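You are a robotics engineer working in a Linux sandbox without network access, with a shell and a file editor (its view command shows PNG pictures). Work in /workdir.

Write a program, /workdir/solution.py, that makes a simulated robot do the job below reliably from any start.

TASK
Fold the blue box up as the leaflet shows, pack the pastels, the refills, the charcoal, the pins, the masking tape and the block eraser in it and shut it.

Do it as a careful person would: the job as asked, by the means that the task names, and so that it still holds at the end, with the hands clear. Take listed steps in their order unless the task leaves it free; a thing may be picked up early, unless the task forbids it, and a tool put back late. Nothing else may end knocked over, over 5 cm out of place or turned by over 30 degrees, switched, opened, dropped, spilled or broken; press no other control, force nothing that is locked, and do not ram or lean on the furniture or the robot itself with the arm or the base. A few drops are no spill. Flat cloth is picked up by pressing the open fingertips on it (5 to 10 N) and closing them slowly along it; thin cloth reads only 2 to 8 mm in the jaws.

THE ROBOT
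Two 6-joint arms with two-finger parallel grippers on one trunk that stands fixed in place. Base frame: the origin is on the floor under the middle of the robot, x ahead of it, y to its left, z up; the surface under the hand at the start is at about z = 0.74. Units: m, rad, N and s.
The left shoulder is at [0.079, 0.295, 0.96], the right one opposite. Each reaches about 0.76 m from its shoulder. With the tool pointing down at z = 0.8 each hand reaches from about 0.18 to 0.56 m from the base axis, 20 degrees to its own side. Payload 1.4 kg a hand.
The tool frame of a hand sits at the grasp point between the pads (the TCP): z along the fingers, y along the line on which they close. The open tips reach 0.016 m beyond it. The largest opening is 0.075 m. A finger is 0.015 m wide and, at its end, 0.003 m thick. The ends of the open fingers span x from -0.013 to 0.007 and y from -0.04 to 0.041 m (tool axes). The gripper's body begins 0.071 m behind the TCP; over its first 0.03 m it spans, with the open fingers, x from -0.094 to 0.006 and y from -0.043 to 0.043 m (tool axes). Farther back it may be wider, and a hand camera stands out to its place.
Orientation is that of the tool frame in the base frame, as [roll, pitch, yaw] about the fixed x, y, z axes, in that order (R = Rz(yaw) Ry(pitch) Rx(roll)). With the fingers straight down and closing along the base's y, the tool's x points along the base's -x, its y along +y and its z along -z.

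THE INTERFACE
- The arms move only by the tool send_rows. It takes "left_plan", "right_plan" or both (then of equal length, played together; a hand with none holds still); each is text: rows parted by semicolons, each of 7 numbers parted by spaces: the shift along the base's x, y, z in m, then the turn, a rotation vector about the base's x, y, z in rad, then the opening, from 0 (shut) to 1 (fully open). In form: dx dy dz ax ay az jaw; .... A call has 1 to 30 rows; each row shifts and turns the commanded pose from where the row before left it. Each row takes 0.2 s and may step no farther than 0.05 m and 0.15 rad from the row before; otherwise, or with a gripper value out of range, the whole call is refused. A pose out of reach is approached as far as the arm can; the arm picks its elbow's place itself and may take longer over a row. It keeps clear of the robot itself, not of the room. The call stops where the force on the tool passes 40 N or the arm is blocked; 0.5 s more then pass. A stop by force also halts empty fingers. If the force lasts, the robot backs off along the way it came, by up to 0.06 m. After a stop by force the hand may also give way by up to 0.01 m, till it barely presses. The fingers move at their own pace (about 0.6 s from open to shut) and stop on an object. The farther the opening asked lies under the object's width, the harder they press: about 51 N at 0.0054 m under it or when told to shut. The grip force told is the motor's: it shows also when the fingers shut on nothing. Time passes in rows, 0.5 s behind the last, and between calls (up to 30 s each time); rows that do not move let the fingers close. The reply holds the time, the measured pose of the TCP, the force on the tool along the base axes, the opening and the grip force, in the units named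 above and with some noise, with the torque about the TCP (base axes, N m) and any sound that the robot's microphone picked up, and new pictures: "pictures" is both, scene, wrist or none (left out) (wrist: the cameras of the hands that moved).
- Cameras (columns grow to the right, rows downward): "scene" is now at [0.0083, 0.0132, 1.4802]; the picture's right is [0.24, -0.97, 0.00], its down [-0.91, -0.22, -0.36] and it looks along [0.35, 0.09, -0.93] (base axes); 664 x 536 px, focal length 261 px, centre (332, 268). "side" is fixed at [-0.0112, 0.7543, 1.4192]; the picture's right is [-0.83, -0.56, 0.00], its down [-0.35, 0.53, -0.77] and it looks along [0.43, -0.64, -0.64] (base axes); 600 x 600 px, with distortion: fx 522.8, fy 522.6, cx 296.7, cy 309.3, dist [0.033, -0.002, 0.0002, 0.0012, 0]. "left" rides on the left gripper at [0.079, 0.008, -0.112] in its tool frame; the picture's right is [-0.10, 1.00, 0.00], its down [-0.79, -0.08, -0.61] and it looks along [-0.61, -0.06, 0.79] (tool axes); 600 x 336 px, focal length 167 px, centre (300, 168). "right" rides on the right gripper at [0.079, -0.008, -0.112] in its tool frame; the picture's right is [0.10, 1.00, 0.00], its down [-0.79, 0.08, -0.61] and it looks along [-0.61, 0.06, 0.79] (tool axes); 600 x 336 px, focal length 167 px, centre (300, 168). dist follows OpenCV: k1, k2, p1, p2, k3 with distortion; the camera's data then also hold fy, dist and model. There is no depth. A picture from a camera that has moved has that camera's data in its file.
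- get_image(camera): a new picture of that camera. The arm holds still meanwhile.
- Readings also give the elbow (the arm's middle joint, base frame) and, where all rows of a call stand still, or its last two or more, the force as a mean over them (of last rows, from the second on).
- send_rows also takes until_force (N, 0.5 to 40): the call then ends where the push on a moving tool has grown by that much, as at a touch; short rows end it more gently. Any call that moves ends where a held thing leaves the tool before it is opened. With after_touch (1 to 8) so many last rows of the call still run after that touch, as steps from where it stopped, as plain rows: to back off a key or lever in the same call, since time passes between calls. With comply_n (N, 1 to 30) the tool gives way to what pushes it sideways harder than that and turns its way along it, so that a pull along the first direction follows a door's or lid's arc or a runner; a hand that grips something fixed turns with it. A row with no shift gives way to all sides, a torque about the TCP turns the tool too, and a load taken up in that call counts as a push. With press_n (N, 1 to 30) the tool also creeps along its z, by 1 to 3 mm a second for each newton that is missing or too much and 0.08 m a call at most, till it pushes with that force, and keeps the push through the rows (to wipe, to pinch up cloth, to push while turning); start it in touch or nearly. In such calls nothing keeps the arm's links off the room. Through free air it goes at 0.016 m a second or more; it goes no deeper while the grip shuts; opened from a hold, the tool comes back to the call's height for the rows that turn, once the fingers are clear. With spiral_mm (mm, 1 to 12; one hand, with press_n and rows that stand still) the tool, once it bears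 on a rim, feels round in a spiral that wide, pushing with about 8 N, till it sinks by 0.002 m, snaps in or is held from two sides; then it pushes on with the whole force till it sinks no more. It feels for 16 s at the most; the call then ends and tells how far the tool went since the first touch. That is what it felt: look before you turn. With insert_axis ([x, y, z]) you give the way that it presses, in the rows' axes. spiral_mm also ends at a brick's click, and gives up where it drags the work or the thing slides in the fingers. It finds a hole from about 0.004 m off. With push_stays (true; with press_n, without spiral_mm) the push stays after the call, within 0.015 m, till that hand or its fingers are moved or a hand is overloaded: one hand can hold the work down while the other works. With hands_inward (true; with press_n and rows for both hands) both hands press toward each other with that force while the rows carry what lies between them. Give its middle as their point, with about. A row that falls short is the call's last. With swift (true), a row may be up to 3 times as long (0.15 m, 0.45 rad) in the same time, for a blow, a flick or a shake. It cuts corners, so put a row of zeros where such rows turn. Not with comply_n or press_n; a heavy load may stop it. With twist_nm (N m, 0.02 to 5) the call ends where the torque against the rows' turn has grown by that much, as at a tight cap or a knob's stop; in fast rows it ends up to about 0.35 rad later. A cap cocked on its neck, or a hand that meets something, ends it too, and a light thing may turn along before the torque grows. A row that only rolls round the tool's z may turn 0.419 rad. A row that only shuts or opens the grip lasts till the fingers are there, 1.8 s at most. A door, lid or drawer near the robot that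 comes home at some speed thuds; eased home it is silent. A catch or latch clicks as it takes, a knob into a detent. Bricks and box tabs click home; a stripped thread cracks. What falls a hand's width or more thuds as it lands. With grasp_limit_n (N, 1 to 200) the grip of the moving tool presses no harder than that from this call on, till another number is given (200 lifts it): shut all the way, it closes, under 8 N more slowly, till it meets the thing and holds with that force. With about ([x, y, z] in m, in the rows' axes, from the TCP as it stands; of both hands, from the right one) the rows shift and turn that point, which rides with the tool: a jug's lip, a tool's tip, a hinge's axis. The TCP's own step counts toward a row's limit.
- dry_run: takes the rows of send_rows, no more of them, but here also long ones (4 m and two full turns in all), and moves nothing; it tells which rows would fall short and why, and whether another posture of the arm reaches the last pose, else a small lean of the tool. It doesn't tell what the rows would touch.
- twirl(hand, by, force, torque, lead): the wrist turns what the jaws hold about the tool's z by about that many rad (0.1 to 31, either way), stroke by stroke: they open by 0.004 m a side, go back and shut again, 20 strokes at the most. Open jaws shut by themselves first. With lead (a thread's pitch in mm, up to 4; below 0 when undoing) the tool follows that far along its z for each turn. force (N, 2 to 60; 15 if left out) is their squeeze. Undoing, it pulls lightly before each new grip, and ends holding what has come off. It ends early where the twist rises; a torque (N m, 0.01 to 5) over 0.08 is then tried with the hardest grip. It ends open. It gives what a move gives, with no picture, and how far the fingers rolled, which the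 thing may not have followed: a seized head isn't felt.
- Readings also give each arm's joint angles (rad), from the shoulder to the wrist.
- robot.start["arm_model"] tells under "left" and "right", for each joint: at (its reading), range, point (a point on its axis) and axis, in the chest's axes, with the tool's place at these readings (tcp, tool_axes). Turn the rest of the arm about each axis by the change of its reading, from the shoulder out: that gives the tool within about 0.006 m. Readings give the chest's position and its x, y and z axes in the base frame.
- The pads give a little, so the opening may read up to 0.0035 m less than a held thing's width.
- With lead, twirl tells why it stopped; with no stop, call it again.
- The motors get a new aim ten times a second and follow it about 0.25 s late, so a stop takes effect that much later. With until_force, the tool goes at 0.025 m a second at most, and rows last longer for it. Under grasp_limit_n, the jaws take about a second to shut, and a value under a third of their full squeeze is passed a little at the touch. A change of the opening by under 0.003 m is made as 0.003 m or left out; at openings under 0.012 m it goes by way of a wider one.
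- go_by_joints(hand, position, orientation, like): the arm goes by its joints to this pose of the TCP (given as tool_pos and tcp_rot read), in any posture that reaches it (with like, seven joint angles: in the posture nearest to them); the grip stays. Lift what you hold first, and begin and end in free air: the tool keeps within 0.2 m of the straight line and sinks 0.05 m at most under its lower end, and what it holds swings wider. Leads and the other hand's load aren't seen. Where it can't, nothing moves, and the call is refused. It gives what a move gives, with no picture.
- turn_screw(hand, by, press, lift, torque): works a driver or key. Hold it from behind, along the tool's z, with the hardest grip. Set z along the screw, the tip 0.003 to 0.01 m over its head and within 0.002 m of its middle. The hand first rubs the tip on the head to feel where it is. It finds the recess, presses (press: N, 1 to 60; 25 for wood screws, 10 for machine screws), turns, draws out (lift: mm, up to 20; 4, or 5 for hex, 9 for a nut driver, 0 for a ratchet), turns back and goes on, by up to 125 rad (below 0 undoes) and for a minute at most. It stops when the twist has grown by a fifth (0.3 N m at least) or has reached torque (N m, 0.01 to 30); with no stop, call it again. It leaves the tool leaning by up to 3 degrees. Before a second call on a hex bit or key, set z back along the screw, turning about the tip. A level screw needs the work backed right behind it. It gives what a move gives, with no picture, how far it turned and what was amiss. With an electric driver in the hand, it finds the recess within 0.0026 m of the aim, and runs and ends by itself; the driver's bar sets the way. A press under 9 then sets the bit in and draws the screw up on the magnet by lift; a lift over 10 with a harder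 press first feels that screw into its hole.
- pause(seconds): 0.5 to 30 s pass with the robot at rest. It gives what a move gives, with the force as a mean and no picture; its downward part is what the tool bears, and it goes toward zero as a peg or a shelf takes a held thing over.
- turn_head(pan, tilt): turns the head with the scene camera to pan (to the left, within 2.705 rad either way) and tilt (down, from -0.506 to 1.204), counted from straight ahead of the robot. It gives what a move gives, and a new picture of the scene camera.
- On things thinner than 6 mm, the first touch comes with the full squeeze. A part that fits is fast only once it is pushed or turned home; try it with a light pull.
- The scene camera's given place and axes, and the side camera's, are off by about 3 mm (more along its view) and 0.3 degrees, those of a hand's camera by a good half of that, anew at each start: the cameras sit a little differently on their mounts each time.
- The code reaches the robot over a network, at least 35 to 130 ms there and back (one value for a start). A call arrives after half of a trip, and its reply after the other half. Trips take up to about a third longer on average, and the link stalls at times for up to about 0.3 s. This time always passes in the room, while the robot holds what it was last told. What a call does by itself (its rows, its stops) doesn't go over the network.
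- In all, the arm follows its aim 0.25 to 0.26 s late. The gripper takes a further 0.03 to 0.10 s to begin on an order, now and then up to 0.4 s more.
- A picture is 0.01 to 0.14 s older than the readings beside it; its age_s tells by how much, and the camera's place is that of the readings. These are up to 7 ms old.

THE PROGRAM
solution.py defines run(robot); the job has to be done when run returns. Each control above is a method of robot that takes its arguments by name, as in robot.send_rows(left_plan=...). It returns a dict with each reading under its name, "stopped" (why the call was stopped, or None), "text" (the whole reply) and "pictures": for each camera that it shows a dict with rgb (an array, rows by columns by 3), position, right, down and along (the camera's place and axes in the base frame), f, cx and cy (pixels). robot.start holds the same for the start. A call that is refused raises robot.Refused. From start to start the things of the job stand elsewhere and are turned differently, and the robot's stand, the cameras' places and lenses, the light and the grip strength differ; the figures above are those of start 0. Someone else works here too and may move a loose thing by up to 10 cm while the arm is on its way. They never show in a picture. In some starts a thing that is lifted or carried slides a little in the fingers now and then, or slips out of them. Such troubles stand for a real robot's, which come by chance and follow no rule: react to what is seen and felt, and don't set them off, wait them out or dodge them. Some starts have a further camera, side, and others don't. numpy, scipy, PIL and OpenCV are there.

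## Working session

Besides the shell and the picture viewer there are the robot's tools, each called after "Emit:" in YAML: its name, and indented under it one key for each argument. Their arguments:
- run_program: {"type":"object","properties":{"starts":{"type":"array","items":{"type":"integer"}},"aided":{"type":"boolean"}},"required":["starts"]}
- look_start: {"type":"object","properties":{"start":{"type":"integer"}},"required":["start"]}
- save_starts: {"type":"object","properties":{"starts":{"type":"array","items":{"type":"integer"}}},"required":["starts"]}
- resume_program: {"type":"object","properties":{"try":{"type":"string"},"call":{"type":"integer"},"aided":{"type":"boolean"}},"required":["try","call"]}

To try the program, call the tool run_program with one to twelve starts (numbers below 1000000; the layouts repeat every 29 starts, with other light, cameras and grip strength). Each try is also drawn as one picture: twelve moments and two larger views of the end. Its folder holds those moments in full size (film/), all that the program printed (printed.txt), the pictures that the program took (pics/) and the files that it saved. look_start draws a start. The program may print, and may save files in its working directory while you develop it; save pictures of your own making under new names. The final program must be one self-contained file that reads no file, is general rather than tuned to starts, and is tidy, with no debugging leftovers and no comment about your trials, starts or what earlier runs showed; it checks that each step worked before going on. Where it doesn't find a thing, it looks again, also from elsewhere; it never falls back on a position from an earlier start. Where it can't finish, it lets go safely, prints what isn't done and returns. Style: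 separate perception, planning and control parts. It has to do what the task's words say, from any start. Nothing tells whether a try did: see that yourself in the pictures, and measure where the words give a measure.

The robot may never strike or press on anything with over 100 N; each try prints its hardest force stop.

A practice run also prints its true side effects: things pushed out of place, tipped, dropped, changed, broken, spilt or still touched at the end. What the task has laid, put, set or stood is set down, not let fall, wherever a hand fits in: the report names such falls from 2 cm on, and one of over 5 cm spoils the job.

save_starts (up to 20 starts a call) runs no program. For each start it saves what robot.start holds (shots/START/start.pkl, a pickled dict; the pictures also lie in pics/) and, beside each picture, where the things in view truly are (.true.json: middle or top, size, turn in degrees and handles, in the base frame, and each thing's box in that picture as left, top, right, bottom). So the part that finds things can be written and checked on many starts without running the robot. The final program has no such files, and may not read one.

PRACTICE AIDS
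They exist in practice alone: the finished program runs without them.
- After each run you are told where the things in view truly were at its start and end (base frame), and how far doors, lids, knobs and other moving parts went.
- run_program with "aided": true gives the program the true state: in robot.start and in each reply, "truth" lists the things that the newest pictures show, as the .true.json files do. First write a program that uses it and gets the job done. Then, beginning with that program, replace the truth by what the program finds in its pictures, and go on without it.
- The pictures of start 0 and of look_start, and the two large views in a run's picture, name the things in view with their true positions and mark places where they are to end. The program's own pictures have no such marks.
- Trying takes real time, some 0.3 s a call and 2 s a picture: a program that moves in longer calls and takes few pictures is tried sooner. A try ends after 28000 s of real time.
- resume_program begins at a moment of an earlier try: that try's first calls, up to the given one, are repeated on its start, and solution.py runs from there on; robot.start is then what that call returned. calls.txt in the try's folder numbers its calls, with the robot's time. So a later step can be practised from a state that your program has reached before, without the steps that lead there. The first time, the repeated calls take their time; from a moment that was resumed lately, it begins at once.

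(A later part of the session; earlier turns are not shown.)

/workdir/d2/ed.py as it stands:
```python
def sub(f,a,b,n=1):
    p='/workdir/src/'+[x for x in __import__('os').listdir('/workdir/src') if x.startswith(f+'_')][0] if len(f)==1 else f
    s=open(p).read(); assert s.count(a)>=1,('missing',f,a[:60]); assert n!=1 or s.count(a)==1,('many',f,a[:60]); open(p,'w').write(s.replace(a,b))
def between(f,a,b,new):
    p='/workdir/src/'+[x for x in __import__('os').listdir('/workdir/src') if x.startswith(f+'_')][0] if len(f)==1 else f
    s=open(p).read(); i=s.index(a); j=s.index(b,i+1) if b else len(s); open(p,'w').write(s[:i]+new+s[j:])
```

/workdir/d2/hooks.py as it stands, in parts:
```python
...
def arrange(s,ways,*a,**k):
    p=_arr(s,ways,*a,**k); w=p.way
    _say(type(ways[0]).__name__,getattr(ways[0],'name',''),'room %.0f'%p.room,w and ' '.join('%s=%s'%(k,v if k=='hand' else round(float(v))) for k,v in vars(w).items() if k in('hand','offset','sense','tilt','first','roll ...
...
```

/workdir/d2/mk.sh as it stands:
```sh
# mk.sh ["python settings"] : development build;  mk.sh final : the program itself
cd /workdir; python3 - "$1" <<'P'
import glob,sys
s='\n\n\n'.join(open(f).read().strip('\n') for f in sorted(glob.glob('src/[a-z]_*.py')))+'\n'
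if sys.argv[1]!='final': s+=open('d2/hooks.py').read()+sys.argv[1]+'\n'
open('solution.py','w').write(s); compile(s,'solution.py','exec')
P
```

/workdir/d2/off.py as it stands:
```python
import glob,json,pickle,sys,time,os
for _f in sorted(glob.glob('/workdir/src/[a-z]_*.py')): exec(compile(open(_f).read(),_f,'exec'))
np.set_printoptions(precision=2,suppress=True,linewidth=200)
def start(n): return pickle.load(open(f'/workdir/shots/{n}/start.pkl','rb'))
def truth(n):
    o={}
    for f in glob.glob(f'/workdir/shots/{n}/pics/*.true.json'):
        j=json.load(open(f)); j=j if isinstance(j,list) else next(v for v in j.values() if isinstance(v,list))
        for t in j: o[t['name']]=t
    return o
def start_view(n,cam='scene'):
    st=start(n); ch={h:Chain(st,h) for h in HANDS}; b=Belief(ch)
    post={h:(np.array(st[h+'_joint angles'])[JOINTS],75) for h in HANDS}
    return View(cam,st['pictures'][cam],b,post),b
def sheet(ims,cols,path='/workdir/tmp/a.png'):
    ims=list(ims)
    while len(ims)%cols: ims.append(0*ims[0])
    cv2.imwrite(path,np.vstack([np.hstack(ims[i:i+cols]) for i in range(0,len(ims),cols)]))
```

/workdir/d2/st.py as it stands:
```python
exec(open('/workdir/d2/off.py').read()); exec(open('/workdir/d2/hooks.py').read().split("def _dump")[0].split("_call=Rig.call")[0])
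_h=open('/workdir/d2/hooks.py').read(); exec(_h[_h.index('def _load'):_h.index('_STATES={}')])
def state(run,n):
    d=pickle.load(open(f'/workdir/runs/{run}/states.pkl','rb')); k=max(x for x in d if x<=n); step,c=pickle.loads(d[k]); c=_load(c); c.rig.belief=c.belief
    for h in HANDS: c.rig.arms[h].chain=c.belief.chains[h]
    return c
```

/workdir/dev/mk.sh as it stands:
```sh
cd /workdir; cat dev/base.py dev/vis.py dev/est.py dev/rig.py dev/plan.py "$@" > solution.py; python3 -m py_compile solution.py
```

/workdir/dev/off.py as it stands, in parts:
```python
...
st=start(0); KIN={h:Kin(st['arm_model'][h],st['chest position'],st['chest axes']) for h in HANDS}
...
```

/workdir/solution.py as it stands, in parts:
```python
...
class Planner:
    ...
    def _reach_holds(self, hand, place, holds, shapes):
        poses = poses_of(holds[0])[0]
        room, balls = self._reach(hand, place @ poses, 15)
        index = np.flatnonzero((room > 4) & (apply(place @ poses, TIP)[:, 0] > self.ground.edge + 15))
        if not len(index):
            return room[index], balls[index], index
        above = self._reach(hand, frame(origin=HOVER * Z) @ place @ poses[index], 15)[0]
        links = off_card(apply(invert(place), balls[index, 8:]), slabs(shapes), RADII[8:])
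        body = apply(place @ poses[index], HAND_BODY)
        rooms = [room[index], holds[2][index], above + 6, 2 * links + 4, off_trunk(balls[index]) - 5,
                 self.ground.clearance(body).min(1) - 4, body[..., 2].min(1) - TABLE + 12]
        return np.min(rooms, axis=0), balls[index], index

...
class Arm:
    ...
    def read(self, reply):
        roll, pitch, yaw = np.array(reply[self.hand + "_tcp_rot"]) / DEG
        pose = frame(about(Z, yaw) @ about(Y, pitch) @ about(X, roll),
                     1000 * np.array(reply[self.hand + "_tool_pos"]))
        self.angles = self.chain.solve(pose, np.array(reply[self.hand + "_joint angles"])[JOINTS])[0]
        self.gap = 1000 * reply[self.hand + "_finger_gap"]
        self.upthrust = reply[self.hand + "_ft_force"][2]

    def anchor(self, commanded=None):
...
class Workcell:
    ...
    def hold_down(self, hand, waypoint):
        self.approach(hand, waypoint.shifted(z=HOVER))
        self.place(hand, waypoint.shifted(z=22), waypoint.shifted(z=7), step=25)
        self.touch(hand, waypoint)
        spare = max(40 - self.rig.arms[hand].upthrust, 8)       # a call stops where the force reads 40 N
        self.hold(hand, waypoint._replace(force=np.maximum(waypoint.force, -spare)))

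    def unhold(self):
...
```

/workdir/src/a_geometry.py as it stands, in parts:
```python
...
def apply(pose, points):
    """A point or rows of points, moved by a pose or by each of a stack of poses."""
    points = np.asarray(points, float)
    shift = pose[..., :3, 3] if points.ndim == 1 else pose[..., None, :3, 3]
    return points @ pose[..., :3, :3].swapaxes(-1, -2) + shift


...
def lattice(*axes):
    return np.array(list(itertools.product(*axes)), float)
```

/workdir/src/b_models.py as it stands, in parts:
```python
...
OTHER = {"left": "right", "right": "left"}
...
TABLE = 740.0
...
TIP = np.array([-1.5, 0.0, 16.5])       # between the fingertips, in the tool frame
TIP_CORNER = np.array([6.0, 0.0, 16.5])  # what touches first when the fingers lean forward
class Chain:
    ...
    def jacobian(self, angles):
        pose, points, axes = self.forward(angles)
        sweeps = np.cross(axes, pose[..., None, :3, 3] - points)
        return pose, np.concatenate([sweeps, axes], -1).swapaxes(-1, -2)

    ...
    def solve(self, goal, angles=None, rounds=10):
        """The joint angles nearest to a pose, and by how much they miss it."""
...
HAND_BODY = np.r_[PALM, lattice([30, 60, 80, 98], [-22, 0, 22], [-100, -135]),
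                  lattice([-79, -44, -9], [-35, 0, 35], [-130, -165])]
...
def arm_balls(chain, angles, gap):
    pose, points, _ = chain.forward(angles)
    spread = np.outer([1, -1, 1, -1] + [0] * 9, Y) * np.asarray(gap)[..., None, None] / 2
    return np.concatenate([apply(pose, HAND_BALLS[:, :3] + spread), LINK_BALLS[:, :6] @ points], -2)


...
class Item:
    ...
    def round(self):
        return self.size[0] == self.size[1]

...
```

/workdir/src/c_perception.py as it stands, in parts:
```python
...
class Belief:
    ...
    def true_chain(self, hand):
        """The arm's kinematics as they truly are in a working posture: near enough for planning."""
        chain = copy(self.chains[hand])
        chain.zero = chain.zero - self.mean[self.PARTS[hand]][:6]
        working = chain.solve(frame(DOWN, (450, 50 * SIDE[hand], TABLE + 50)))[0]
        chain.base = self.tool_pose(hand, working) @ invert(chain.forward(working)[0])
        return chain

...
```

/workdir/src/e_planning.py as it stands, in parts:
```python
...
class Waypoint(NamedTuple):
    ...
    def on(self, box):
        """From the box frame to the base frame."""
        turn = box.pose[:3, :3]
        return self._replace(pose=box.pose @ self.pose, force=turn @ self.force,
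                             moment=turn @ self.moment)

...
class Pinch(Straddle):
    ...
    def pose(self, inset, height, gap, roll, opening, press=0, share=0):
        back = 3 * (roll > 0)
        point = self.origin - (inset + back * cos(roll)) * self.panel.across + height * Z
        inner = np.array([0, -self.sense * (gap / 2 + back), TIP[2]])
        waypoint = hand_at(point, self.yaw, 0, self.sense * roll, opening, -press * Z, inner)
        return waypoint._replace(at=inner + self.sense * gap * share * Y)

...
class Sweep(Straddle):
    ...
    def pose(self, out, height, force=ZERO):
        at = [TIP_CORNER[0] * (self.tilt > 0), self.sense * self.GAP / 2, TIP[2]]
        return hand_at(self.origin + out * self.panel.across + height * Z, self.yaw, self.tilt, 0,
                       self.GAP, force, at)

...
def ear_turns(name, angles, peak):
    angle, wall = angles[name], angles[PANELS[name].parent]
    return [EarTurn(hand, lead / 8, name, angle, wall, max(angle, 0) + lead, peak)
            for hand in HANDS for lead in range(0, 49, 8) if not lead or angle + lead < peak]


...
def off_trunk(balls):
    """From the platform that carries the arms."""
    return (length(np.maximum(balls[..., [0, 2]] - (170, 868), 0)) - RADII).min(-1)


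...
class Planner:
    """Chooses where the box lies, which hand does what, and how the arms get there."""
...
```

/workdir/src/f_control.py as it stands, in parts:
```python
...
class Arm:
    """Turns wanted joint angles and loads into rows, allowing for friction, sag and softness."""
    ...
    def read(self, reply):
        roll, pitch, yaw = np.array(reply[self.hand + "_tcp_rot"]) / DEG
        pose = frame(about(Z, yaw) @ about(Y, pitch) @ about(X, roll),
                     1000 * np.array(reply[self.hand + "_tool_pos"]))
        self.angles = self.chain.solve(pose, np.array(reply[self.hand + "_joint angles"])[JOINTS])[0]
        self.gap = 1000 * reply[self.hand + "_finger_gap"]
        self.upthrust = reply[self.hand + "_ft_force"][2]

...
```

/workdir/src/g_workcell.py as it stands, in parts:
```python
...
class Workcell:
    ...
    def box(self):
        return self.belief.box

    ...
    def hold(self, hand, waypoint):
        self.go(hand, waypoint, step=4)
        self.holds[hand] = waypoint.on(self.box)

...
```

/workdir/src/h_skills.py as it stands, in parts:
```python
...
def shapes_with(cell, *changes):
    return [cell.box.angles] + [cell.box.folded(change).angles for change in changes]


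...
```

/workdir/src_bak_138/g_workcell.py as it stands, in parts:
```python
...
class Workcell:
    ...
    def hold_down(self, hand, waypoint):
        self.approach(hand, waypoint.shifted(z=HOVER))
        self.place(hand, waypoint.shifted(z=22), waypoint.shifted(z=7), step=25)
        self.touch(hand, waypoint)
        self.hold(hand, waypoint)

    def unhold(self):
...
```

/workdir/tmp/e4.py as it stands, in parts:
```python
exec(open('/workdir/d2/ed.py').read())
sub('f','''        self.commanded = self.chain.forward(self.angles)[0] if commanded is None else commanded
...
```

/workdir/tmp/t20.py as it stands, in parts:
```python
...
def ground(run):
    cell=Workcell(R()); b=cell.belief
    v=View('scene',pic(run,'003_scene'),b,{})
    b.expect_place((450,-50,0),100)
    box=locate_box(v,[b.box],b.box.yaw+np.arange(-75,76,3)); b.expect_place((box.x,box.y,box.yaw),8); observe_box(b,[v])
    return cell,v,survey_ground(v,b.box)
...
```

```bash
cd /workdir; cat > tmp/ph.py <<'E'
exec(open('/workdir/d2/st.py').read())
for run,n in (('139_start274',197),('139_start303',269),('138_start274',245),('139_start306',221),('139_start307',227),('139_start305',231)):
    c=state(run,n); c.shunned=[]; name='far back ear'; peak=157; side=1
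    spots = lattice((0, -50 * side, 50 * side), (-40, -100, 170, 220))
    plan=Planner.arrange(c.planner,ear_turns(name, c.box.angles, peak),shapes_with(c, *({name: angle} for angle in (45, 90, 120, peak))),spots,20); w=plan.way; box=plan.box
    hand=OTHER[w.hand]; wp=plan.hold.on(box); ch=c.belief.chains[hand]
    q=c.belief.true_chain(hand).solve(wp.pose)[0]; J=ch.jacobian(q)[1]
    balls=arm_balls(ch,q,15); body=apply(wp.pose,HAND_BODY)
    Ji=np.linalg.inv(J.T); C=J@np.diag(1/Arm.STIFFNESS)@J.T; tip=wp.pose[:3,:3]@wp.at; A=np.c_[np.eye(3),-np.array([[0,-tip[2],tip[1]],[tip[2],0,-tip[0]],[-tip[1],tip[0],0]])]; Ct=A@C@A.T
    print(run,hand,'spot',apply(plan.hold.pose,TIP_CORNER)[:2].round(),'tip',apply(wp.pose,TIP).round(),'z',wp.pose[:3,2].round(2),'q',q.round(2),'body z %.0f'%(body[:,2].min()-TABLE),'trunk %.0f'%off_trunk(balls),'fric',(abs(Ji[:3])@(Arm.PLAY*Arm.STIFFNESS)).round(0),'kz %.1f'%(1/Ct[2,2]),'kzz %.1f'%np.linalg.inv(Ct)[2,2],'lo',(q-ch.low).min().round(2),'hi',(ch.high-q).min().round(2),'edge %.0f'%c.ground.edge)
E
python3 tmp/ph.py
```

```text
139_start274 right spot [ -50. -100.] tip [ 299. -200.  747.] z [ 0.3   0.44 -0.85] q [ 0.23  0.2   2.72 -0.21  1.19 -0.69] body z 53 trunk 26 fric [5. 3. 9.] kz 1.5 kzz 10.4 lo 1.15 hi 0.33 edge 200
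139_start303 right spot [ -50. -100.] tip [ 299. -200.  747.] z [ 0.3   0.44 -0.85] q [ 0.22  0.19  2.72 -0.19  1.18 -0.7 ] body z 53 trunk 25 fric [5. 3. 9.] kz 1.5 kzz 10.3 lo 1.15 hi 0.33 edge 200
138_start274 right spot [ -50. -100.] tip [ 305. -199.  747.] z [ 0.3   0.44 -0.85] q [ 0.23  0.21  2.7  -0.19  1.18 -0.69] body z 53 trunk 31 fric [5. 3. 9.] kz 1.5 kzz 9.8 lo 1.15 hi 0.35 edge 200
139_start306 left spot [-50. 220.] tip [344. 130. 748.] z [ 0.13 -0.66 -0.74] q [ 0.29  0.43  2.45 -0.11  0.93 -0.95] body z 28 trunk 97 fric [5. 2. 7.] kz 0.9 kzz 4.4 lo 0.9 hi 0.61 edge 248
139_start307 right spot [   0. -100.] tip [ 340. -170.  748.] z [ 0.39  0.54 -0.74] q [ 0.23  0.33  2.69 -0.45  1.07 -0.54] body z 28 trunk 49 fric [5. 3. 9.] kz 0.9 kzz 7.7 lo 1.03 hi 0.37 edge 196
139_start305 right spot [   0. -100.] tip [ 363. -171.  748.] z [ 0.4   0.54 -0.74] q [ 0.19  0.4   2.58 -0.38  1.08 -0.56] body z 28 trunk 73 fric [5. 2. 8.] kz 0.9 kzz 6.3 lo 1.04 hi 0.48 edge 244
```

```bash
cd /workdir; python3 - <<'E'
exec(open('/workdir/d2/ed.py').read())
sub('f','''        self.upthrust = reply[self.hand + "_ft_force"][2]
''','')
sub('g','''        spare = max(40 - self.rig.arms[hand].upthrust, 8)       # a call stops where the force reads 40 N
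        self.hold(hand, waypoint._replace(force=np.maximum(waypoint.force, -spare)))
''','''        self.hold(hand, waypoint)
''')
sub('e','off_trunk(balls[index]) - 5,','off_trunk(balls[index]) - 20,')
E
python3 tmp/ph.py | cut -c1-150; bash d2/mk.sh final && python3 -c "import solution; print('ok')"; awk 'length>120{print FILENAME": "FNR}' solution.py; wc -l solution.py; python3 -m pyflakes solution.py 2>&1 | head; grep -n -i -E '#.*(start [0-9]|trial|run [0-9]|debug|tried|todo)|open\(|pickle|truth|print\(' solution.py; sed -n 1,40p solution.py; cp -r src src_bak_140; cp solution.py solution_140.py
```

```text
139_start274 left spot [-50. 220.] tip [350.  96. 747.] z [ 0.39 -0.35 -0.85] q [ 0.64  0.38  2.45 -0.31  1.56 -0.1 ] body z 53 trunk 44 fric [5. 4. 7
139_start303 left spot [-50. 220.] tip [340. 111. 747.] z [ 0.39 -0.35 -0.85] q [ 0.62  0.35  2.51 -0.34  1.54 -0.12] body z 53 trunk 36 fric [5. 4. 7
138_start274 right spot [ -50. -100.] tip [ 305. -199.  747.] z [ 0.3   0.44 -0.85] q [ 0.23  0.21  2.7  -0.19  1.18 -0.69] body z 53 trunk 31 fric [5
139_start306 left spot [-50. 220.] tip [344. 130. 748.] z [ 0.13 -0.66 -0.74] q [ 0.29  0.43  2.45 -0.11  0.93 -0.95] body z 28 trunk 97 fric [5. 2. 7
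139_start307 right spot [   0. -100.] tip [ 340. -170.  748.] z [ 0.39  0.54 -0.74] q [ 0.23  0.33  2.69 -0.45  1.07 -0.54] body z 28 trunk 49 fric [5
139_start305 right spot [   0. -100.] tip [ 363. -171.  748.] z [ 0.4   0.54 -0.74] q [ 0.19  0.4   2.58 -0.38  1.08 -0.56] body z 28 trunk 73 fric [5
ok
3196 solution.py
python3.13: No module named pyflakes
3194:        print("Stopped:", reason)
3196:    print("Not done: " + "; ".join(step[0] for step in left) if left else "The box is packed and shut.")
"""Fold the blue mailer box, pack six things in it and shut it.

The file has these parts: geometry, models, perception, planning, control, skills, job.
Lengths are in mm, forces in N and angles in degrees; only joint angles and rotation
vectors are in rad.

The box frame lies under the middle of the floor panel: u runs across the blank, away
from the robot, v along it toward the lid, z up.  "Near" and "far" are as the robot sees
them.  The angle of a crease is 0 where the card lies flat.
"""
import itertools
import re
from contextlib import suppress
from copy import copy
from dataclasses import dataclass, replace
from functools import cached_property, partial
from typing import NamedTuple

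import cv2
import numpy as np

# ======================================================================================
# Geometry
# ======================================================================================

DEG = np.pi / 180
X, Y, Z = np.eye(3)
ZERO = np.zeros(3)


def length(vectors):
    return np.sqrt(np.einsum("...i,...i", vectors, vectors))


def rotation(vector):
    return cv2.Rodrigues(np.asarray(vector, float))[0]


def rotation_vector(matrix):
    """Of one matrix, or of a stack of them."""
```

Emit:
run_program:
  starts: [340,341,342,343,344,345,346,347,348,349,350,351]

```text
start 340: the program ran to its end; ended at 1675 s after 786 calls; force stops 0; side effects: none; picture: runs/140_start340/film.png
truly, at the start (base frame, m): blue box middle [0.445, -0.019, 0.741], turned 13.0 degrees; pastels middle [0.34, 0.435, 0.753], turned -110.0 degrees; blue box inside top [0.444, -0.017, 0.743], turned 13.0 degrees; refills middle [0.597, -0.294, 0.753], turned 91.0 degrees; charcoal middle [0.418, 0.401, 0.753], turned -120.0 degrees; pins middle [0.512, -0.291, 0.753], turned 81.0 degrees; masking tape middle [0.495, 0.366, 0.754], turned -111.0 degrees; block eraser middle [0.427, -0.287, 0.753], turned 90.0 degrees; blue box lid middle [0.401, 0.167, 0.741], turned to 0.0 degrees (shut 90.0, open 0.0); blue box lid flap middle [0.381, 0.252, 0.741], turned to 0.0 degrees (shut 90.0, open 0.0); blue box left front ear middle [0.351, -0.143, 0.741], turned to -0.0 degrees (shut 90.0, open 0.0); blue box left side middle [0.328, -0.046, 0.741], turned to 0.0 degrees (shut 90.0, open 0.0); blue box left lid wing middle [0.294, 0.144, 0.741], turned to 0.0 degrees (shut 90.0, open 0.0); blue box right lid wing middle [0.507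, 0.195, 0.741], turned to 0.0 degrees (shut 90.0, open 0.0); blue box back wall middle [0.422, 0.077, 0.741], turned to -0.0 degrees (shut 90.0, open 0.0); blue box front wall middle [0.467, -0.114, 0.741], turned to -0.0 degrees (shut 90.0, open 0.0)
truly, at the end (base frame, m): blue box middle [0.378, -0.084, 0.741], turned 8.0 degrees; pastels middle [0.329, -0.07, 0.751], turned -172.0 degrees; blue box inside top [0.378, -0.082, 0.743], turned 8.0 degrees; refills middle [0.422, -0.091, 0.751], turned 8.0 degrees; charcoal middle [0.34, -0.116, 0.751], turned -173.0 degrees; pins middle [0.431, -0.046, 0.751], turned 89.0 degrees; masking tape middle [0.383, -0.037, 0.752], turned -104.0 degrees; block eraser middle [0.426, -0.119, 0.751], turned -173.0 degrees; felt pad middle [0.418, 0.401, 0.742], turned -114.0 degrees; blue box left front ear middle [0.321, -0.163, 0.765], turned to 89.6 degrees (shut 90.0, open 0.0); blue box wall top middle [0.388, -0.155, 0.789], turned to 90.3 degrees (shut 90.0, open 0.0); cork pad middle [0.512, -0.291, 0.742], turned 88.0 degrees; blue box front wall middle [0.388, -0.158, 0.765], turned to 89.4 degrees (shut 90.0, open 0.0); blue box inner wall middle [0.388, -0.151, 0.765], turned to 88.8 degrees (shut 90.0, open 0.0); blue box lid flap middle [0.387, -0.146, 0.765], turned to 85.1 degrees (shut 90.0, open 0.0); rocker button middle [0.58, -0.43, 0.748], turned -90.0 degrees
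truly, parts that move: blue box lid turns from 90 (shut) to 0 (open) degrees: 0 at the start, -0.7 to 95 on the way, 94.6 at the end; blue box lid flap turns from 90 (shut) to 0 (open) degrees: 0 at the start, 0 to 141 on the way, 85.1 at the end; blue box left front ear turns from 90 (shut) to 0 (open) degrees: -0 at the start, -27.2 to 145.9 on the way, 89.6 at the end; blue box left side turns from 90 (shut) to 0 (open) degrees: 0 at the start, 0 to 147.7 on the way, 89.7 at the end; blue box left lid wing turns from 90 (shut) to 0 (open) degrees: 0 at the start, 0 to 150.9 on the way, 87.8 at the end; blue box right lid wing turns from 90 (shut) to 0 (open) degrees: 0 at the start, 0 to 146.5 on the way, 87.7 at the end; blue box back wall turns from 90 (shut) to 0 (open) degrees: -0 at the start, -0.4 to 90.6 on the way, 87.5 at the end; blue box front wall turns from 90 (shut) to 0 (open) degrees: -0 at the start, -0.2 to 90.5 on the way, 89.4 at the end
The box is packed and shut.

start 341: the program ran to its end; ended at 1752 s after 805 calls; force stops 1, the hardest at 48 N; side effects: none; picture: runs/140_start341/film.png
truly, at the start (base frame, m): blue box middle [0.435, -0.014, 0.741], turned -5.0 degrees; pastels middle [0.509, 0.405, 0.753], turned -108.0 degrees; blue box inside top [0.435, -0.012, 0.743], turned -5.0 degrees; refills middle [0.446, -0.318, 0.753], turned -82.0 degrees; charcoal middle [0.588, 0.373, 0.753], turned -118.0 degrees; pins middle [0.531, -0.312, 0.753], turned -92.0 degrees; masking tape middle [0.667, 0.341, 0.754], turned -109.0 degrees; block eraser middle [0.616, -0.306, 0.753], turned -83.0 degrees; blue box left lid wing middle [0.344, 0.189, 0.741], turned to 0.0 degrees (shut 90.0, open 0.0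); blue box left back ear middle [0.325, 0.094, 0.741], turned to 0.0 degrees (shut 90.0, open 0.0); blue box left side middle [0.316, -0.002, 0.741], turned to 0.0 degrees (shut 90.0, open 0.0); blue box lid middle [0.453, 0.176, 0.741], turned to 0.0 degrees (shut 90.0, open 0.0); blue box back wall middle [0.445, 0.084, 0.741], turned to -0.0 degrees (shut 90.0, open 0.0); blue box lid flap middle [0.461, 0.263, 0.741], turned to 0.0 degrees (shut 90.0, open 0.0); blue box left front ear middle [0.306, -0.102, 0.741], turned to -0.0 degrees (shut 90.0, open 0.0); blue box right lid wing middle [0.563, 0.168, 0.741], turned to 0.0 degrees (shut 90.0, open 0.0)
truly, at the end (base frame, m): blue box middle [0.39, -0.09, 0.741], turned 6.0 degrees; pastels middle [0.34, -0.073, 0.751], turned -175.0 degrees; blue box inside top [0.39, -0.088, 0.743], turned 6.0 degrees; refills middle [0.434, -0.102, 0.751], turned 5.0 degrees; charcoal middle [0.35, -0.124, 0.751], turned -174.0 degrees; pins middle [0.447, -0.057, 0.751], turned -87.0 degrees; masking tape middle [0.396, -0.042, 0.752], turned -103.0 degrees; block eraser middle [0.435, -0.125, 0.751], turned 6.0 degrees; blue box left front ear middle [0.33, -0.167, 0.765], turned to 89.6 degrees (shut 90.0, open 0.0); blue box wall top middle [0.397, -0.161, 0.789], turned to 88.9 degrees (shut 90.0, open 0.0); blue box front wall middle [0.397, -0.164, 0.765], turned to 89.4 degrees (shut 90.0, open 0.0); blue box inner wall middle [0.396, -0.157, 0.766], turned to 90.2 degrees (shut 90.0, open 0.0); blue box lid flap middle [0.396, -0.152, 0.77], turned to 87.0 degrees (shut 90.0, open 0.0); cork pad middle [0.531, -0.312, 0.742], turned -86.0 degrees; rocker button middle [0.58, -0.43, 0.748], turned -90.0 degrees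; square button middle [0.58, -0.485, 0.748], turned -90.0 degrees
truly, parts that move: blue box left lid wing turns from 90 (shut) to 0 (open) degrees: 0 at the start, 0 to 151 on the way, 87.8 at the end; blue box left back ear turns from 90 (shut) to 0 (open) degrees: 0 at the start, -29.2 to 156.2 on the way, 89.4 at the end; blue box left side turns from 90 (shut) to 0 (open) degrees: 0 at the start, 0 to 148.5 on the way, 89.6 at the end; blue box lid turns from 90 (shut) to 0 (open) degrees: 0 at the start, -0.3 to 94.4 on the way, 92.5 at the end; blue box back wall turns from 90 (shut) to 0 (open) degrees: -0 at the start, -6.9 to 90.6 on the way, 87.7 at the end; blue box lid flap turns from 90 (shut) to 0 (open) degrees: 0 at the start, 0 to 142.2 on the way, 87 at the end; blue box left front ear turns from 90 (shut) to 0 (open) degrees: -0 at the start, -28.6 to 146.1 on the way, 89.6 at the end; blue box right lid wing turns from 90 (shut) to 0 (open) degrees: 0 at the start, 0 to 153 on the way, 89 at the end
The box is packed and shut.

start 342: the program ran to its end; ended at 1577 s after 726 calls; force stops 1, the hardest at 48 N; side effects: none; picture: runs/140_start342/film.png
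truly, at the start (base frame, m): blue box middle [0.426, -0.134, 0.741], turned 4.0 degrees; pastels middle [0.297, 0.326, 0.753], turned -86.0 degrees; blue box inside top [0.425, -0.132, 0.743], turned 4.0 degrees; refills middle [0.337, -0.394, 0.753], turned -95.0 degrees; charcoal middle [0.382, 0.326, 0.753], turned -96.0 degrees; pins middle [0.421, -0.408, 0.753], turned -105.0 degrees; masking tape middle [0.467, 0.327, 0.754], turned -87.0 degrees; block eraser middle [0.505, -0.422, 0.753], turned -96.0 degrees; felt pad middle [0.382, 0.326, 0.742], turned -90.0 degrees; cork pad middle [0.421, -0.408, 0.742], turned -99.0 degrees; blue box left front ear middle [0.313, -0.242, 0.741], turned to -0.0 degrees (shut 90.0, open 0.0); rocker button middle [0.53, -0.53, 0.748], turned -90.0 degrees; blue box inner wall middle [0.436, -0.284, 0.741], turned to 0.0 degrees (shut 90.0, open 0.0); square button middle [0.53, -0.585, 0.748], turned -90.0 degrees; blue box lid flap middle [0.407, 0.144, 0.741], turned to 0.0 degrees (shut 90.0, open 0.0); blue box wall top middle [0.434, -0.258, 0.741], turned to -0.0 degrees (shut 90.0, open 0.0)
truly, at the end (base frame, m): blue box middle [0.376, -0.09, 0.741], turned 6.0 degrees; pastels middle [0.327, -0.074, 0.751], turned 6.0 degrees; blue box inside top [0.376, -0.088, 0.743], turned 6.0 degrees; refills middle [0.421, -0.101, 0.751], turned 7.0 degrees; charcoal middle [0.339, -0.122, 0.751], turned 6.0 degrees; pins middle [0.428, -0.056, 0.751], turned -99.0 degrees; masking tape middle [0.383, -0.046, 0.752], turned -78.0 degrees; block eraser middle [0.423, -0.126, 0.751], turned -170.0 degrees; cork pad middle [0.421, -0.408, 0.742], turned -99.0 degrees; felt pad middle [0.382, 0.326, 0.742], turned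 -90.0 degrees; blue box left front ear middle [0.317, -0.168, 0.765], turned to 89.6 degrees (shut 90.0, open 0.0); blue box wall top middle [0.384, -0.161, 0.788], turned to 91.7 degrees (shut 90.0, open 0.0); rocker button middle [0.53, -0.53, 0.748], turned -90.0 degrees; blue box front wall middle [0.384, -0.164, 0.765], turned to 89.4 degrees (shut 90.0, open 0.0); blue box inner wall middle [0.383, -0.157, 0.765], turned to 87.5 degrees (shut 90.0, open 0.0); blue box lid flap middle [0.383, -0.152, 0.768], turned to 86.4 degrees (shut 90.0, open 0.0)
truly, parts that move: blue box left front ear turns from 90 (shut) to 0 (open) degrees: -0 at the start, -34.2 to 146.3 on the way, 89.6 at the end; blue box inner wall turns from 90 (shut) to 0 (open) degrees: 0 at the start, 0 to 108.3 on the way, 87.5 at the end; blue box lid flap turns from 90 (shut) to 0 (open) degrees: 0 at the start, 0 to 145.7 on the way, 86.4 at the end; blue box wall top turns from 90 (shut) to 0 (open) degrees: -0 at the start, -0 to 93 on the way, 91.7 at the end; blue box front wall turns from 90 (shut) to 0 (open) degrees: -0 at the start, -0.8 to 90.5 on the way, 89.4 at the end; blue box lid turns from 90 (shut) to 0 (open) degrees: 0 at the start, -0.2 to 94.9 on the way, 93.2 at the end; blue box left lid wing turns from 90 (shut) to 0 (open) degrees: 0 at the start, 0 to 151.9 on the way, 88.2 at the end; blue box back wall turns from 90 (shut) to 0 (open) degrees: -0 at the start, -0.8 to 90.6 on the way, 87.4 at the end
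The box is packed and shut.

start 343: the program ran to its end; ended at 1759 s after 847 calls; force stops 0; side effects: none; picture: runs/140_start343/film.png
truly, at the start (base frame, m): blue box middle [0.503, -0.121, 0.741], turned 17.0 degrees; pastels middle [0.437, 0.319, 0.753], turned -79.0 degrees; blue box inside top [0.503, -0.119, 0.743], turned 17.0 degrees; refills middle [0.508, -0.483, 0.753], turned 55.0 degrees; charcoal middle [0.521, 0.328, 0.753], turned -89.0 degrees; pins middle [0.442, -0.43, 0.753], turned 45.0 degrees; masking tape middle [0.606, 0.338, 0.754], turned -80.0 degrees; block eraser middle [0.375, -0.377, 0.753], turned 54.0 degrees; blue box left side middle [0.388, -0.156, 0.741], turned to 0.0 degrees (shut 90.0, open 0.0); blue box left back ear middle [0.36, -0.063, 0.741], turned to 0.0 degrees (shut 90.0, open 0.0); blue box left front ear middle [0.417, -0.251, 0.741], turned to -0.0 degrees (shut 90.0, open 0.0); blue box left lid wing middle [0.342, 0.032, 0.741], turned to 0.0 degrees (shut 90.0, open 0.0); felt pad middle [0.521, 0.328, 0.742], turned -83.0 degrees; blue box back wall middle [0.475, -0.027, 0.741], turned to -0.0 degrees (shut 90.0, open 0.0); blue box front wall middle [0.532, -0.215, 0.741], turned to -0.0 degrees (shut 90.0, open 0.0); blue box wall top middle [0.539, -0.24, 0.741], turned to -0.0 degrees (shut 90.0, open 0.0)
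truly, at the end (base frame, m): blue box middle [0.378, -0.073, 0.741], turned 0.0 degrees; pastels middle [0.333, -0.052, 0.751], turned -178.0 degrees; blue box inside top [0.378, -0.072, 0.743], turned 0.0 degrees; refills middle [0.417, -0.089, 0.751], turned 0.0 degrees; charcoal middle [0.338, -0.102, 0.751], turned 0.0 degrees; pins middle [0.435, -0.044, 0.751], turned 45.0 degrees; masking tape middle [0.391, -0.03, 0.752], turned -82.0 degrees; block eraser middle [0.421, -0.114, 0.751], turned 180.0 degrees; cork pad middle [0.442, -0.43, 0.742], turned 51.0 degrees; blue box left front ear middle [0.312, -0.145, 0.765], turned to 89.6 degrees (shut 90.0, open 0.0); blue box wall top middle [0.379, -0.144, 0.789], turned to 88.4 degrees (shut 90.0, open 0.0); felt pad middle [0.522, 0.331, 0.742], turned -84.0 degrees; blue box front wall middle [0.379, -0.148, 0.765], turned to 89.4 degrees (shut 90.0, open 0.0); blue box inner wall middle [0.379, -0.141, 0.766], turned to 90.8 degrees (shut 90.0, open 0.0); blue box lid flap middle [0.379, -0.136, 0.77], turned to 87.1 degrees (shut 90.0, open 0.0); blue box right front ear middle [0.446, -0.144, 0.765], turned to 89.6 degrees (shut 90.0, open 0.0)
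truly, parts that move: blue box left side turns from 90 (shut) to 0 (open) degrees: 0 at the start, 0 to 153.1 on the way, 89.7 at the end; blue box left back ear turns from 90 (shut) to 0 (open) degrees: 0 at the start, -46.1 to 157.1 on the way, 89.5 at the end; blue box left front ear turns from 90 (shut) to 0 (open) degrees: -0 at the start, -45.7 to 146 on the way, 89.6 at the end; blue box left lid wing turns from 90 (shut) to 0 (open) degrees: 0 at the start, 0 to 155.4 on the way, 90.2 at the end; blue box back wall turns from 90 (shut) to 0 (open) degrees: -0 at the start, -0.8 to 90.6 on the way, 87.4 at the end; blue box front wall turns from 90 (shut) to 0 (open) degrees: -0 at the start, -0.3 to 90.6 on the way, 89.4 at the end; blue box wall top turns from 90 (shut) to 0 (open) degrees: -0 at the start, -2.7 to 89.8 on the way, 88.4 at the end; blue box inner wall turns from 90 (shut) to 0 (open) degrees: 0 at the start, -11.3 to 117.7 on the way, 90.8 at the end
The box is packed and shut.

start 344: the program ran to its end; ended at 1715 s after 828 calls; force stops 0; side effects: none; picture: runs/140_start344/film.png
truly, at the start (base frame, m): blue box middle [0.453, -0.115, 0.741], turned -3.0 degrees; pastels middle [0.511, 0.247, 0.753], turned -99.0 degrees; blue box inside top [0.453, -0.114, 0.743], turned -3.0 degrees; refills middle [0.317, -0.465, 0.753], turned -101.0 degrees; charcoal middle [0.594, 0.228, 0.753], turned -109.0 degrees; pins middle [0.4, -0.487, 0.753], turned -111.0 degrees; masking tape middle [0.677, 0.209, 0.754], turned -100.0 degrees; block eraser middle [0.482, -0.508, 0.753], turned -102.0 degrees; blue box left front ear middle [0.329, -0.21, 0.741], turned to -0.0 degrees (shut 90.0, open 0.0);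 blue box left side middle [0.333, -0.11, 0.741], turned to 0.0 degrees (shut 90.0, open 0.0); blue box front wall middle [0.449, -0.213, 0.741], turned to -0.0 degrees (shut 90.0, open 0.0); blue box wall top middle [0.448, -0.24, 0.741], turned to -0.0 degrees (shut 90.0, open 0.0); blue box inner wall middle [0.447, -0.266, 0.741], turned to 0.0 degrees (shut 90.0, open 0.0); blue box left back ear middle [0.338, -0.013, 0.741], turned to 0.0 degrees (shut 90.0, open 0.0); blue box back wall middle [0.458, -0.018, 0.741], turned to -0.0 degrees (shut 90.0, open 0.0); blue box right front ear middle [0.569, -0.22, 0.741], turned to -0.0 degrees (shut 90.0, open 0.0)
truly, at the end (base frame, m): blue box middle [0.351, -0.094, 0.741], turned 0.0 degrees; pastels middle [0.303, -0.071, 0.751], turned 1.0 degrees; blue box inside top [0.351, -0.092, 0.743], turned 0.0 degrees; refills middle [0.392, -0.109, 0.751], turned 0.0 degrees; pins middle [0.41, -0.066, 0.751], turned -111.0 degrees; masking tape middle [0.369, -0.049, 0.752], turned -102.0 degrees; block eraser middle [0.391, -0.131, 0.751], turned 2.0 degrees; cork pad middle [0.4, -0.486, 0.742], turned -104.0 degrees; blue box wall top middle [0.351, -0.165, 0.788], turned to 92.2 degrees (shut 90.0, open 0.0); blue box left front ear middle [0.284, -0.165, 0.765], turned to 89.6 degrees (shut 90.0, open 0.0); blue box front wall middle [0.351, -0.168, 0.765], turned to 89.4 degrees (shut 90.0, open 0.0); blue box inner wall middle [0.351, -0.161, 0.765], turned to 86.9 degrees (shut 90.0, open 0.0); blue box lid flap middle [0.351, -0.157, 0.769], turned to 86.9 degrees (shut 90.0, open 0.0); blue box right front ear middle [0.419, -0.165, 0.765], turned to 89.6 degrees (shut 90.0, open 0.0); blue box left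 side middle [0.255, -0.094, 0.765], turned to 89.6 degrees (shut 90.0, open 0.0); blue box left lid wing middle [0.259, -0.09, 0.771], turned to 87.7 degrees (shut 90.0, open 0.0)
truly, parts that move: blue box left front ear turns from 90 (shut) to 0 (open) degrees: -0 at the start, -29.4 to 145.4 on the way, 89.6 at the end; blue box left side turns from 90 (shut) to 0 (open) degrees: 0 at the start, 0 to 148.6 on the way, 89.6 at the end; blue box front wall turns from 90 (shut) to 0 (open) degrees: -0 at the start, -0.3 to 90.5 on the way, 89.4 at the end; blue box wall top turns from 90 (shut) to 0 (open) degrees: -0 at the start, -3.7 to 93.7 on the way, 92.2 at the end; blue box inner wall turns from 90 (shut) to 0 (open) degrees: 0 at the start, -3.6 to 113.2 on the way, 86.9 at the end; blue box left back ear turns from 90 (shut) to 0 (open) degrees: 0 at the start, -30 to 157 on the way, 89.4 at the end; blue box back wall turns from 90 (shut) to 0 (open) degrees: -0 at the start, -1.9 to 90.6 on the way, 87.3 at the end; blue box right front ear turns from 90 (shut) to 0 (open) degrees: -0 at the start, -21.8 to 145.7 on the way, 89.6 at the end
The box is packed and shut.

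start 345: the program ran to its end; ended at 1683 s after 798 calls; force stops 0; side effects: none; picture: runs/140_start345/film.png
truly, at the start (base frame, m): blue box middle [0.392, -0.101, 0.741], turned -8.0 degrees; pastels middle [0.433, 0.326, 0.753], turned 96.0 degrees; blue box inside top [0.393, -0.1, 0.743], turned -8.0 degrees; refills middle [0.447, -0.374, 0.753], turned -104.0 degrees; charcoal middle [0.348, 0.323, 0.753], turned 86.0 degrees; pins middle [0.528, -0.4, 0.753], turned -114.0 degrees; masking tape middle [0.263, 0.32, 0.754], turned 95.0 degrees; block eraser middle [0.608, -0.427, 0.753], turned -105.0 degrees; blue box left back ear middle [0.286, 0.011, 0.741], turned to 0.0 degrees (shut 90.0, open 0.0); blue box left lid wing middle [0.309, 0.105, 0.741], turned to 0.0 degrees (shut 90.0, open 0.0); blue box left side middle [0.273, -0.085, 0.741], turned to 0.0 degrees (shut 90.0, open 0.0); blue box back wall middle [0.405, -0.004, 0.741], turned to -0.0 degrees (shut 90.0, open 0.0); blue box lid middle [0.417, 0.087, 0.741], turned to 0.0 degrees (shut 90.0, open 0.0); blue box lid flap middle [0.429, 0.175, 0.741], turned to 0.0 degrees (shut 90.0, open 0.0); blue box left front ear middle [0.26, -0.185, 0.741], turned to -0.0 degrees (shut 90.0, open 0.0); blue box right lid wing middle [0.527, 0.076, 0.741], turned to 0.0 degrees (shut 90.0, open 0.0)
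truly, at the end (base frame, m): blue box middle [0.363, -0.082, 0.741], turned -2.0 degrees; pastels middle [0.313, -0.059, 0.751], turned -3.0 degrees; blue box inside top [0.363, -0.08, 0.743], turned -2.0 degrees; refills middle [0.405, -0.098, 0.751], turned -2.0 degrees; charcoal middle [0.321, -0.108, 0.751], turned -4.0 degrees; pins middle [0.423, -0.058, 0.751], turned -147.0 degrees; masking tape middle [0.381, -0.04, 0.752], turned -119.0 degrees; block eraser middle [0.403, -0.121, 0.751], turned 0.0 degrees; felt pad middle [0.348, 0.328, 0.742], turned 91.0 degrees; blue box wall top middle [0.36, -0.153, 0.789], turned to 88.3 degrees (shut 90.0, open 0.0); cork pad middle [0.528, -0.4, 0.742], turned -108.0 degrees; blue box left front ear middle [0.293, -0.15, 0.765], turned to 89.6 degrees (shut 90.0, open 0.0); rocker button middle [0.53, -0.53, 0.748], turned -90.0 degrees; blue box front wall middle [0.36, -0.156, 0.765], turned to 89.4 degrees (shut 90.0, open 0.0); blue box inner wall middle [0.36, -0.149, 0.766], turned to 90.9 degrees (shut 90.0, open 0.0); blue box lid flap middle [0.361, -0.144, 0.767], turned to 86.1 degrees (shut 90.0, open 0.0)
truly, parts that move: blue box left back ear turns from 90 (shut) to 0 (open) degrees: 0 at the start, -29.9 to 156.9 on the way, 89.4 at the end; blue box left lid wing turns from 90 (shut) to 0 (open) degrees: 0 at the start, 0 to 153.7 on the way, 88.8 at the end; blue box left side turns from 90 (shut) to 0 (open) degrees: 0 at the start, 0 to 148.7 on the way, 89.7 at the end; blue box back wall turns from 90 (shut) to 0 (open) degrees: -0 at the start, -1.7 to 90.6 on the way, 87.4 at the end; blue box lid turns from 90 (shut) to 0 (open) degrees: 0 at the start, -0.4 to 94.9 on the way, 93.5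 at the end; blue box lid flap turns from 90 (shut) to 0 (open) degrees: 0 at the start, 0 to 136.8 on the way, 86.1 at the end; blue box left front ear turns from 90 (shut) to 0 (open) degrees: -0 at the start, -29.3 to 146 on the way, 89.6 at the end; blue box right lid wing turns from 90 (shut) to 0 (open) degrees: 0 at the start, 0 to 150.7 on the way, 87.8 at the end
The box is packed and shut.

start 346: the program ran to its end; ended at 1746 s after 874 calls; force stops 0; side effects: none; picture: runs/140_start346/film.png
truly, at the start (base frame, m): blue box middle [0.437, 0.067, 0.741], turned -6.0 degrees; pastels middle [0.503, 0.459, 0.753], turned -117.0 degrees; blue box inside top [0.437, 0.068, 0.743], turned -6.0 degrees; refills middle [0.35, -0.376, 0.753], turned -4.0 degrees; charcoal middle [0.576, 0.414, 0.753], turned -127.0 degrees; pins middle [0.362, -0.291, 0.753], turned -14.0 degrees; masking tape middle [0.648, 0.37, 0.754], turned -118.0 degrees; block eraser middle [0.374, -0.207, 0.753], turned -5.0 degrees; blue box left front ear middle [0.306, -0.019, 0.741], turned to -0.0 degrees (shut 90.0, open 0.0); blue box inner wall middle [0.42, -0.083, 0.741], turned to 0.0 degrees (shut 90.0, open 0.0); blue box wall top middle [0.423, -0.057, 0.741], turned to -0.0 degrees (shut 90.0, open 0.0); blue box front wall middle [0.426, -0.03, 0.741], turned to -0.0 degrees (shut 90.0, open 0.0); blue box left side middle [0.317, 0.08, 0.741], turned to 0.0 degrees (shut 90.0, open 0.0); cork pad middle [0.362, -0.291, 0.742], turned -8.0 degrees; blue box right front ear middle [0.545, -0.046, 0.741], turned to -0.0 degrees (shut 90.0, open 0.0); blue box lid flap middle [0.468, 0.343, 0.741], turned to 0.0 degrees (shut 90.0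, open 0.0)
truly, at the end (base frame, m): blue box middle [0.347, -0.073, 0.741], turned -2.0 degrees; pastels middle [0.298, -0.046, 0.751], turned 178.0 degrees; blue box inside top [0.347, -0.072, 0.743], turned -2.0 degrees; refills middle [0.39, -0.089, 0.751], turned -3.0 degrees; charcoal middle [0.305, -0.098, 0.751], turned 177.0 degrees; pins middle [0.407, -0.05, 0.751], turned -16.0 degrees; masking tape middle [0.36, -0.033, 0.752], turned -118.0 degrees; block eraser middle [0.385, -0.118, 0.751], turned -2.0 degrees; cork pad middle [0.362, -0.292, 0.742], turned -8.0 degrees; blue box wall top middle [0.344, -0.144, 0.788], turned to 92.0 degrees (shut 90.0, open 0.0); blue box left front ear middle [0.277, -0.141, 0.765], turned to 89.6 degrees (shut 90.0, open 0.0); blue box front wall middle [0.344, -0.148, 0.765], turned to 89.4 degrees (shut 90.0, open 0.0); blue box inner wall middle [0.344, -0.141, 0.765], turned to 87.1 degrees (shut 90.0, open 0.0); blue box lid flap middle [0.344, -0.136, 0.77], turned to 87.0 degrees (shut 90.0, open 0.0); blue box right front ear middle [0.411, -0.147, 0.765], turned to 89.6 degrees (shut 90.0, open 0.0); handset back shell middle [0.553, -0.59, 0.75], turned -90.0 degrees
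truly, parts that move: blue box left front ear turns from 90 (shut) to 0 (open) degrees: -0 at the start, -26 to 146.1 on the way, 89.6 at the end; blue box inner wall turns from 90 (shut) to 0 (open) degrees: 0 at the start, 0 to 113.8 on the way, 87.1 at the end; blue box wall top turns from 90 (shut) to 0 (open) degrees: -0 at the start, -3.2 to 93.4 on the way, 92 at the end; blue box front wall turns from 90 (shut) to 0 (open) degrees: -0 at the start, -0.3 to 90.5 on the way, 89.4 at the end; blue box left side turns from 90 (shut) to 0 (open) degrees: 0 at the start, 0 to 147.3 on the way, 89.2 at the end; blue box right front ear turns from 90 (shut) to 0 (open) degrees: -0 at the start, -16.2 to 145.2 on the way, 89.6 at the end; blue box lid flap turns from 90 (shut) to 0 (open) degrees: 0 at the start, 0 to 142.3 on the way, 87 at the end; blue box left lid wing turns from 90 (shut) to 0 (open) degrees: 0 at the start, 0 to 154.3 on the way, 90.7 at the end
The box is packed and shut.

start 347: the program ran to its end; ended at 1912 s after 911 calls; force stops 0; side effects: none; picture: runs/140_start347/film.png
truly, at the start (base frame, m): blue box middle [0.415, -0.186, 0.741], turned -5.0 degrees; pastels middle [0.33, 0.211, 0.753], turned -60.0 degrees; blue box inside top [0.415, -0.185, 0.743], turned -5.0 degrees; refills middle [0.343, -0.48, 0.753], turned -67.0 degrees; charcoal middle [0.407, 0.248, 0.753], turned -70.0 degrees; pins middle [0.423, -0.452, 0.753], turned -77.0 degrees; masking tape middle [0.483, 0.285, 0.754], turned -61.0 degrees; block eraser middle [0.503, -0.424, 0.753], turned -68.0 degrees; blue box left lid wing middle [0.322, 0.016, 0.741], turned to 0.0 degrees (shut 90.0, open 0.0); blue box left back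 ear middle [0.304, -0.079, 0.741], turned to 0.0 degrees (shut 90.0, open 0.0); blue box lid middle [0.431, 0.003, 0.741], turned to 0.0 degrees (shut 90.0, open 0.0); blue box lid flap middle [0.439, 0.091, 0.741], turned to 0.0 degrees (shut 90.0, open 0.0); blue box back wall middle [0.423, -0.089, 0.741], turned to -0.0 degrees (shut 90.0, open 0.0); cork pad middle [0.423, -0.452, 0.742], turned -71.0 degrees; blue box left side middle [0.295, -0.176, 0.741], turned to 0.0 degrees (shut 90.0, open 0.0); blue box left front ear middle [0.286, -0.275, 0.741], turned to -0.0 degrees (shut 90.0, open 0.0)
truly, at the end (base frame, m): blue box middle [0.393, -0.155, 0.741], turned 0.0 degrees; pastels middle [0.346, -0.131, 0.751], turned 0.0 degrees; blue box inside top [0.393, -0.153, 0.743], turned 0.0 degrees; refills middle [0.434, -0.169, 0.751], turned -1.0 degrees; charcoal middle [0.35, -0.182, 0.751], turned 0.0 degrees; pins middle [0.452, -0.127, 0.751], turned -77.0 degrees; masking tape middle [0.405, -0.11, 0.752], turned -63.0 degrees; block eraser middle [0.437, -0.196, 0.751], turned 1.0 degrees; cork pad middle [0.423, -0.452, 0.742], turned -71.0 degrees; blue box left front ear middle [0.326, -0.226, 0.765], turned to 89.6 degrees (shut 90.0, open 0.0); blue box wall top middle [0.393, -0.226, 0.789], turned to 88.7 degrees (shut 90.0, open 0.0); blue box front wall middle [0.393, -0.229, 0.765], turned to 89.4 degrees (shut 90.0, open 0.0); blue box inner wall middle [0.393, -0.222, 0.766], turned to 90.5 degrees (shut 90.0, open 0.0); blue box lid flap middle [0.393, -0.218, 0.768], turned to 86.3 degrees (shut 90.0, open 0.0); felt pad middle [0.406, 0.256, 0.742], turned -67.0 degrees; blue box left side middle [0.297, -0.155, 0.765], turned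 to 89.7 degrees (shut 90.0, open 0.0)
truly, parts that move: blue box left lid wing turns from 90 (shut) to 0 (open) degrees: 0 at the start, 0 to 159.2 on the way, 92.2 at the end; blue box left back ear turns from 90 (shut) to 0 (open) degrees: 0 at the start, -69.9 to 156.4 on the way, 89.6 at the end; blue box lid turns from 90 (shut) to 0 (open) degrees: 0 at the start, -0.3 to 95.1 on the way, 93.3 at the end; blue box lid flap turns from 90 (shut) to 0 (open) degrees: 0 at the start, 0 to 140.5 on the way, 86.3 at the end; blue box back wall turns from 90 (shut) to 0 (open) degrees: -0 at the start, -1.2 to 90.6 on the way, 87.4 at the end; blue box left side turns from 90 (shut) to 0 (open) degrees: 0 at the start, 0 to 159.6 on the way, 89.7 at the end; blue box left front ear turns from 90 (shut) to 0 (open) degrees: -0 at the start, -69.5 to 145.6 on the way, 89.6 at the end; blue box inner wall turns from 90 (shut) to 0 (open) degrees: 0 at the start, -11.6 to 120.5 on the way, 90.5 at the end
The box is packed and shut.

start 348: the program ran to its end; ended at 1568 s after 710 calls; force stops 2, the hardest at 44 N; side effects: none; picture: runs/140_start348/film.png
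truly, at the start (base frame, m): blue box middle [0.448, -0.008, 0.741], turned 14.0 degrees; pastels middle [0.371, 0.411, 0.753], turned -77.0 degrees; blue box inside top [0.448, -0.006, 0.743], turned 14.0 degrees; refills middle [0.54, -0.273, 0.753], turned 94.0 degrees; charcoal middle [0.455, 0.424, 0.753], turned -87.0 degrees; pins middle [0.455, -0.273, 0.753], turned 84.0 degrees; masking tape middle [0.539, 0.437, 0.754], turned -78.0 degrees; block eraser middle [0.37, -0.273, 0.753], turned 93.0 degrees; blue box left front ear middle [0.356, -0.134, 0.741], turned to -0.0 degrees (shut 90.0, open 0.0); blue box lid flap middle [0.381, 0.262, 0.741], turned to 0.0 degrees (shut 90.0, open 0.0); blue box left side middle [0.331, -0.037, 0.741], turned to 0.0 degrees (shut 90.0, open 0.0); blue box left lid wing middle [0.295, 0.153, 0.741], turned to 0.0 degrees (shut 90.0, open 0.0); blue box lid middle [0.402, 0.177, 0.741], turned to 0.0 degrees (shut 90.0, open 0.0); blue box front wall middle [0.472, -0.103, 0.741], turned to -0.0 degrees (shut 90.0, open 0.0); blue box wall top middle [0.478, -0.129, 0.741], turned to -0.0 degrees (shut 90.0, open 0.0); blue box left back ear middle [0.308, 0.057, 0.741], turned to 0.0 degrees (shut 90.0, open 0.0)
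truly, at the end (base frame, m): blue box middle [0.384, -0.074, 0.741], turned 2.0 degrees; pastels middle [0.334, -0.052, 0.751], turned 3.0 degrees; blue box inside top [0.384, -0.072, 0.743], turned 2.0 degrees; refills middle [0.424, -0.087, 0.751], turned 2.0 degrees; charcoal middle [0.344, -0.102, 0.751], turned 2.0 degrees; pins middle [0.44, -0.045, 0.751], turned 54.0 degrees; masking tape middle [0.396, -0.029, 0.752], turned -77.0 degrees; block eraser middle [0.428, -0.114, 0.751], turned 179.0 degrees; felt pad middle [0.455, 0.424, 0.742], turned -81.0 degrees; cork pad middle [0.455, -0.273, 0.742], turned 90.0 degrees; blue box left front ear middle [0.319, -0.147, 0.765], turned to 89.6 degrees (shut 90.0, open 0.0); blue box wall top middle [0.387, -0.144, 0.788], turned to 92.4 degrees (shut 90.0, open 0.0); blue box front wall middle [0.387, -0.148, 0.765], turned to 89.5 degrees (shut 90.0, open 0.0); blue box inner wall middle [0.386, -0.141, 0.765], turned to 88.1 degrees (shut 90.0, open 0.0); blue box lid flap middle [0.386, -0.137, 0.768], turned to 84.8 degrees (shut 90.0, open 0.0); blue box right front ear middle [0.454, -0.142, 0.765], turned to 89.6 degrees (shut 90.0, open 0.0)
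truly, parts that move: blue box left front ear turns from 90 (shut) to 0 (open) degrees: -0 at the start, -24.2 to 146.1 on the way, 89.6 at the end; blue box lid flap turns from 90 (shut) to 0 (open) degrees: 0 at the start, 0 to 143.3 on the way, 84.8 at the end; blue box left side turns from 90 (shut) to 0 (open) degrees: 0 at the start, 0 to 146.5 on the way, 89.7 at the end; blue box left lid wing turns from 90 (shut) to 0 (open) degrees: 0 at the start, 0 to 151.5 on the way, 87.9 at the end; blue box lid turns from 90 (shut) to 0 (open) degrees: 0 at the start, -0.5 to 94.9 on the way, 93.4 at the end; blue box front wall turns from 90 (shut) to 0 (open) degrees: -0 at the start, -0.2 to 90.5 on the way, 89.5 at the end; blue box wall top turns from 90 (shut) to 0 (open) degrees: -0 at the start, -4.2 to 111.4 on the way, 92.4 at the end; blue box left back ear turns from 90 (shut) to 0 (open) degrees: 0 at the start, -24.6 to 156.7 on the way, 89.4 at the end
The box is packed and shut.

start 349: the program ran to its end; ended at 1793 s after 873 calls; force stops 0; side effects: none; picture: runs/140_start349/film.png
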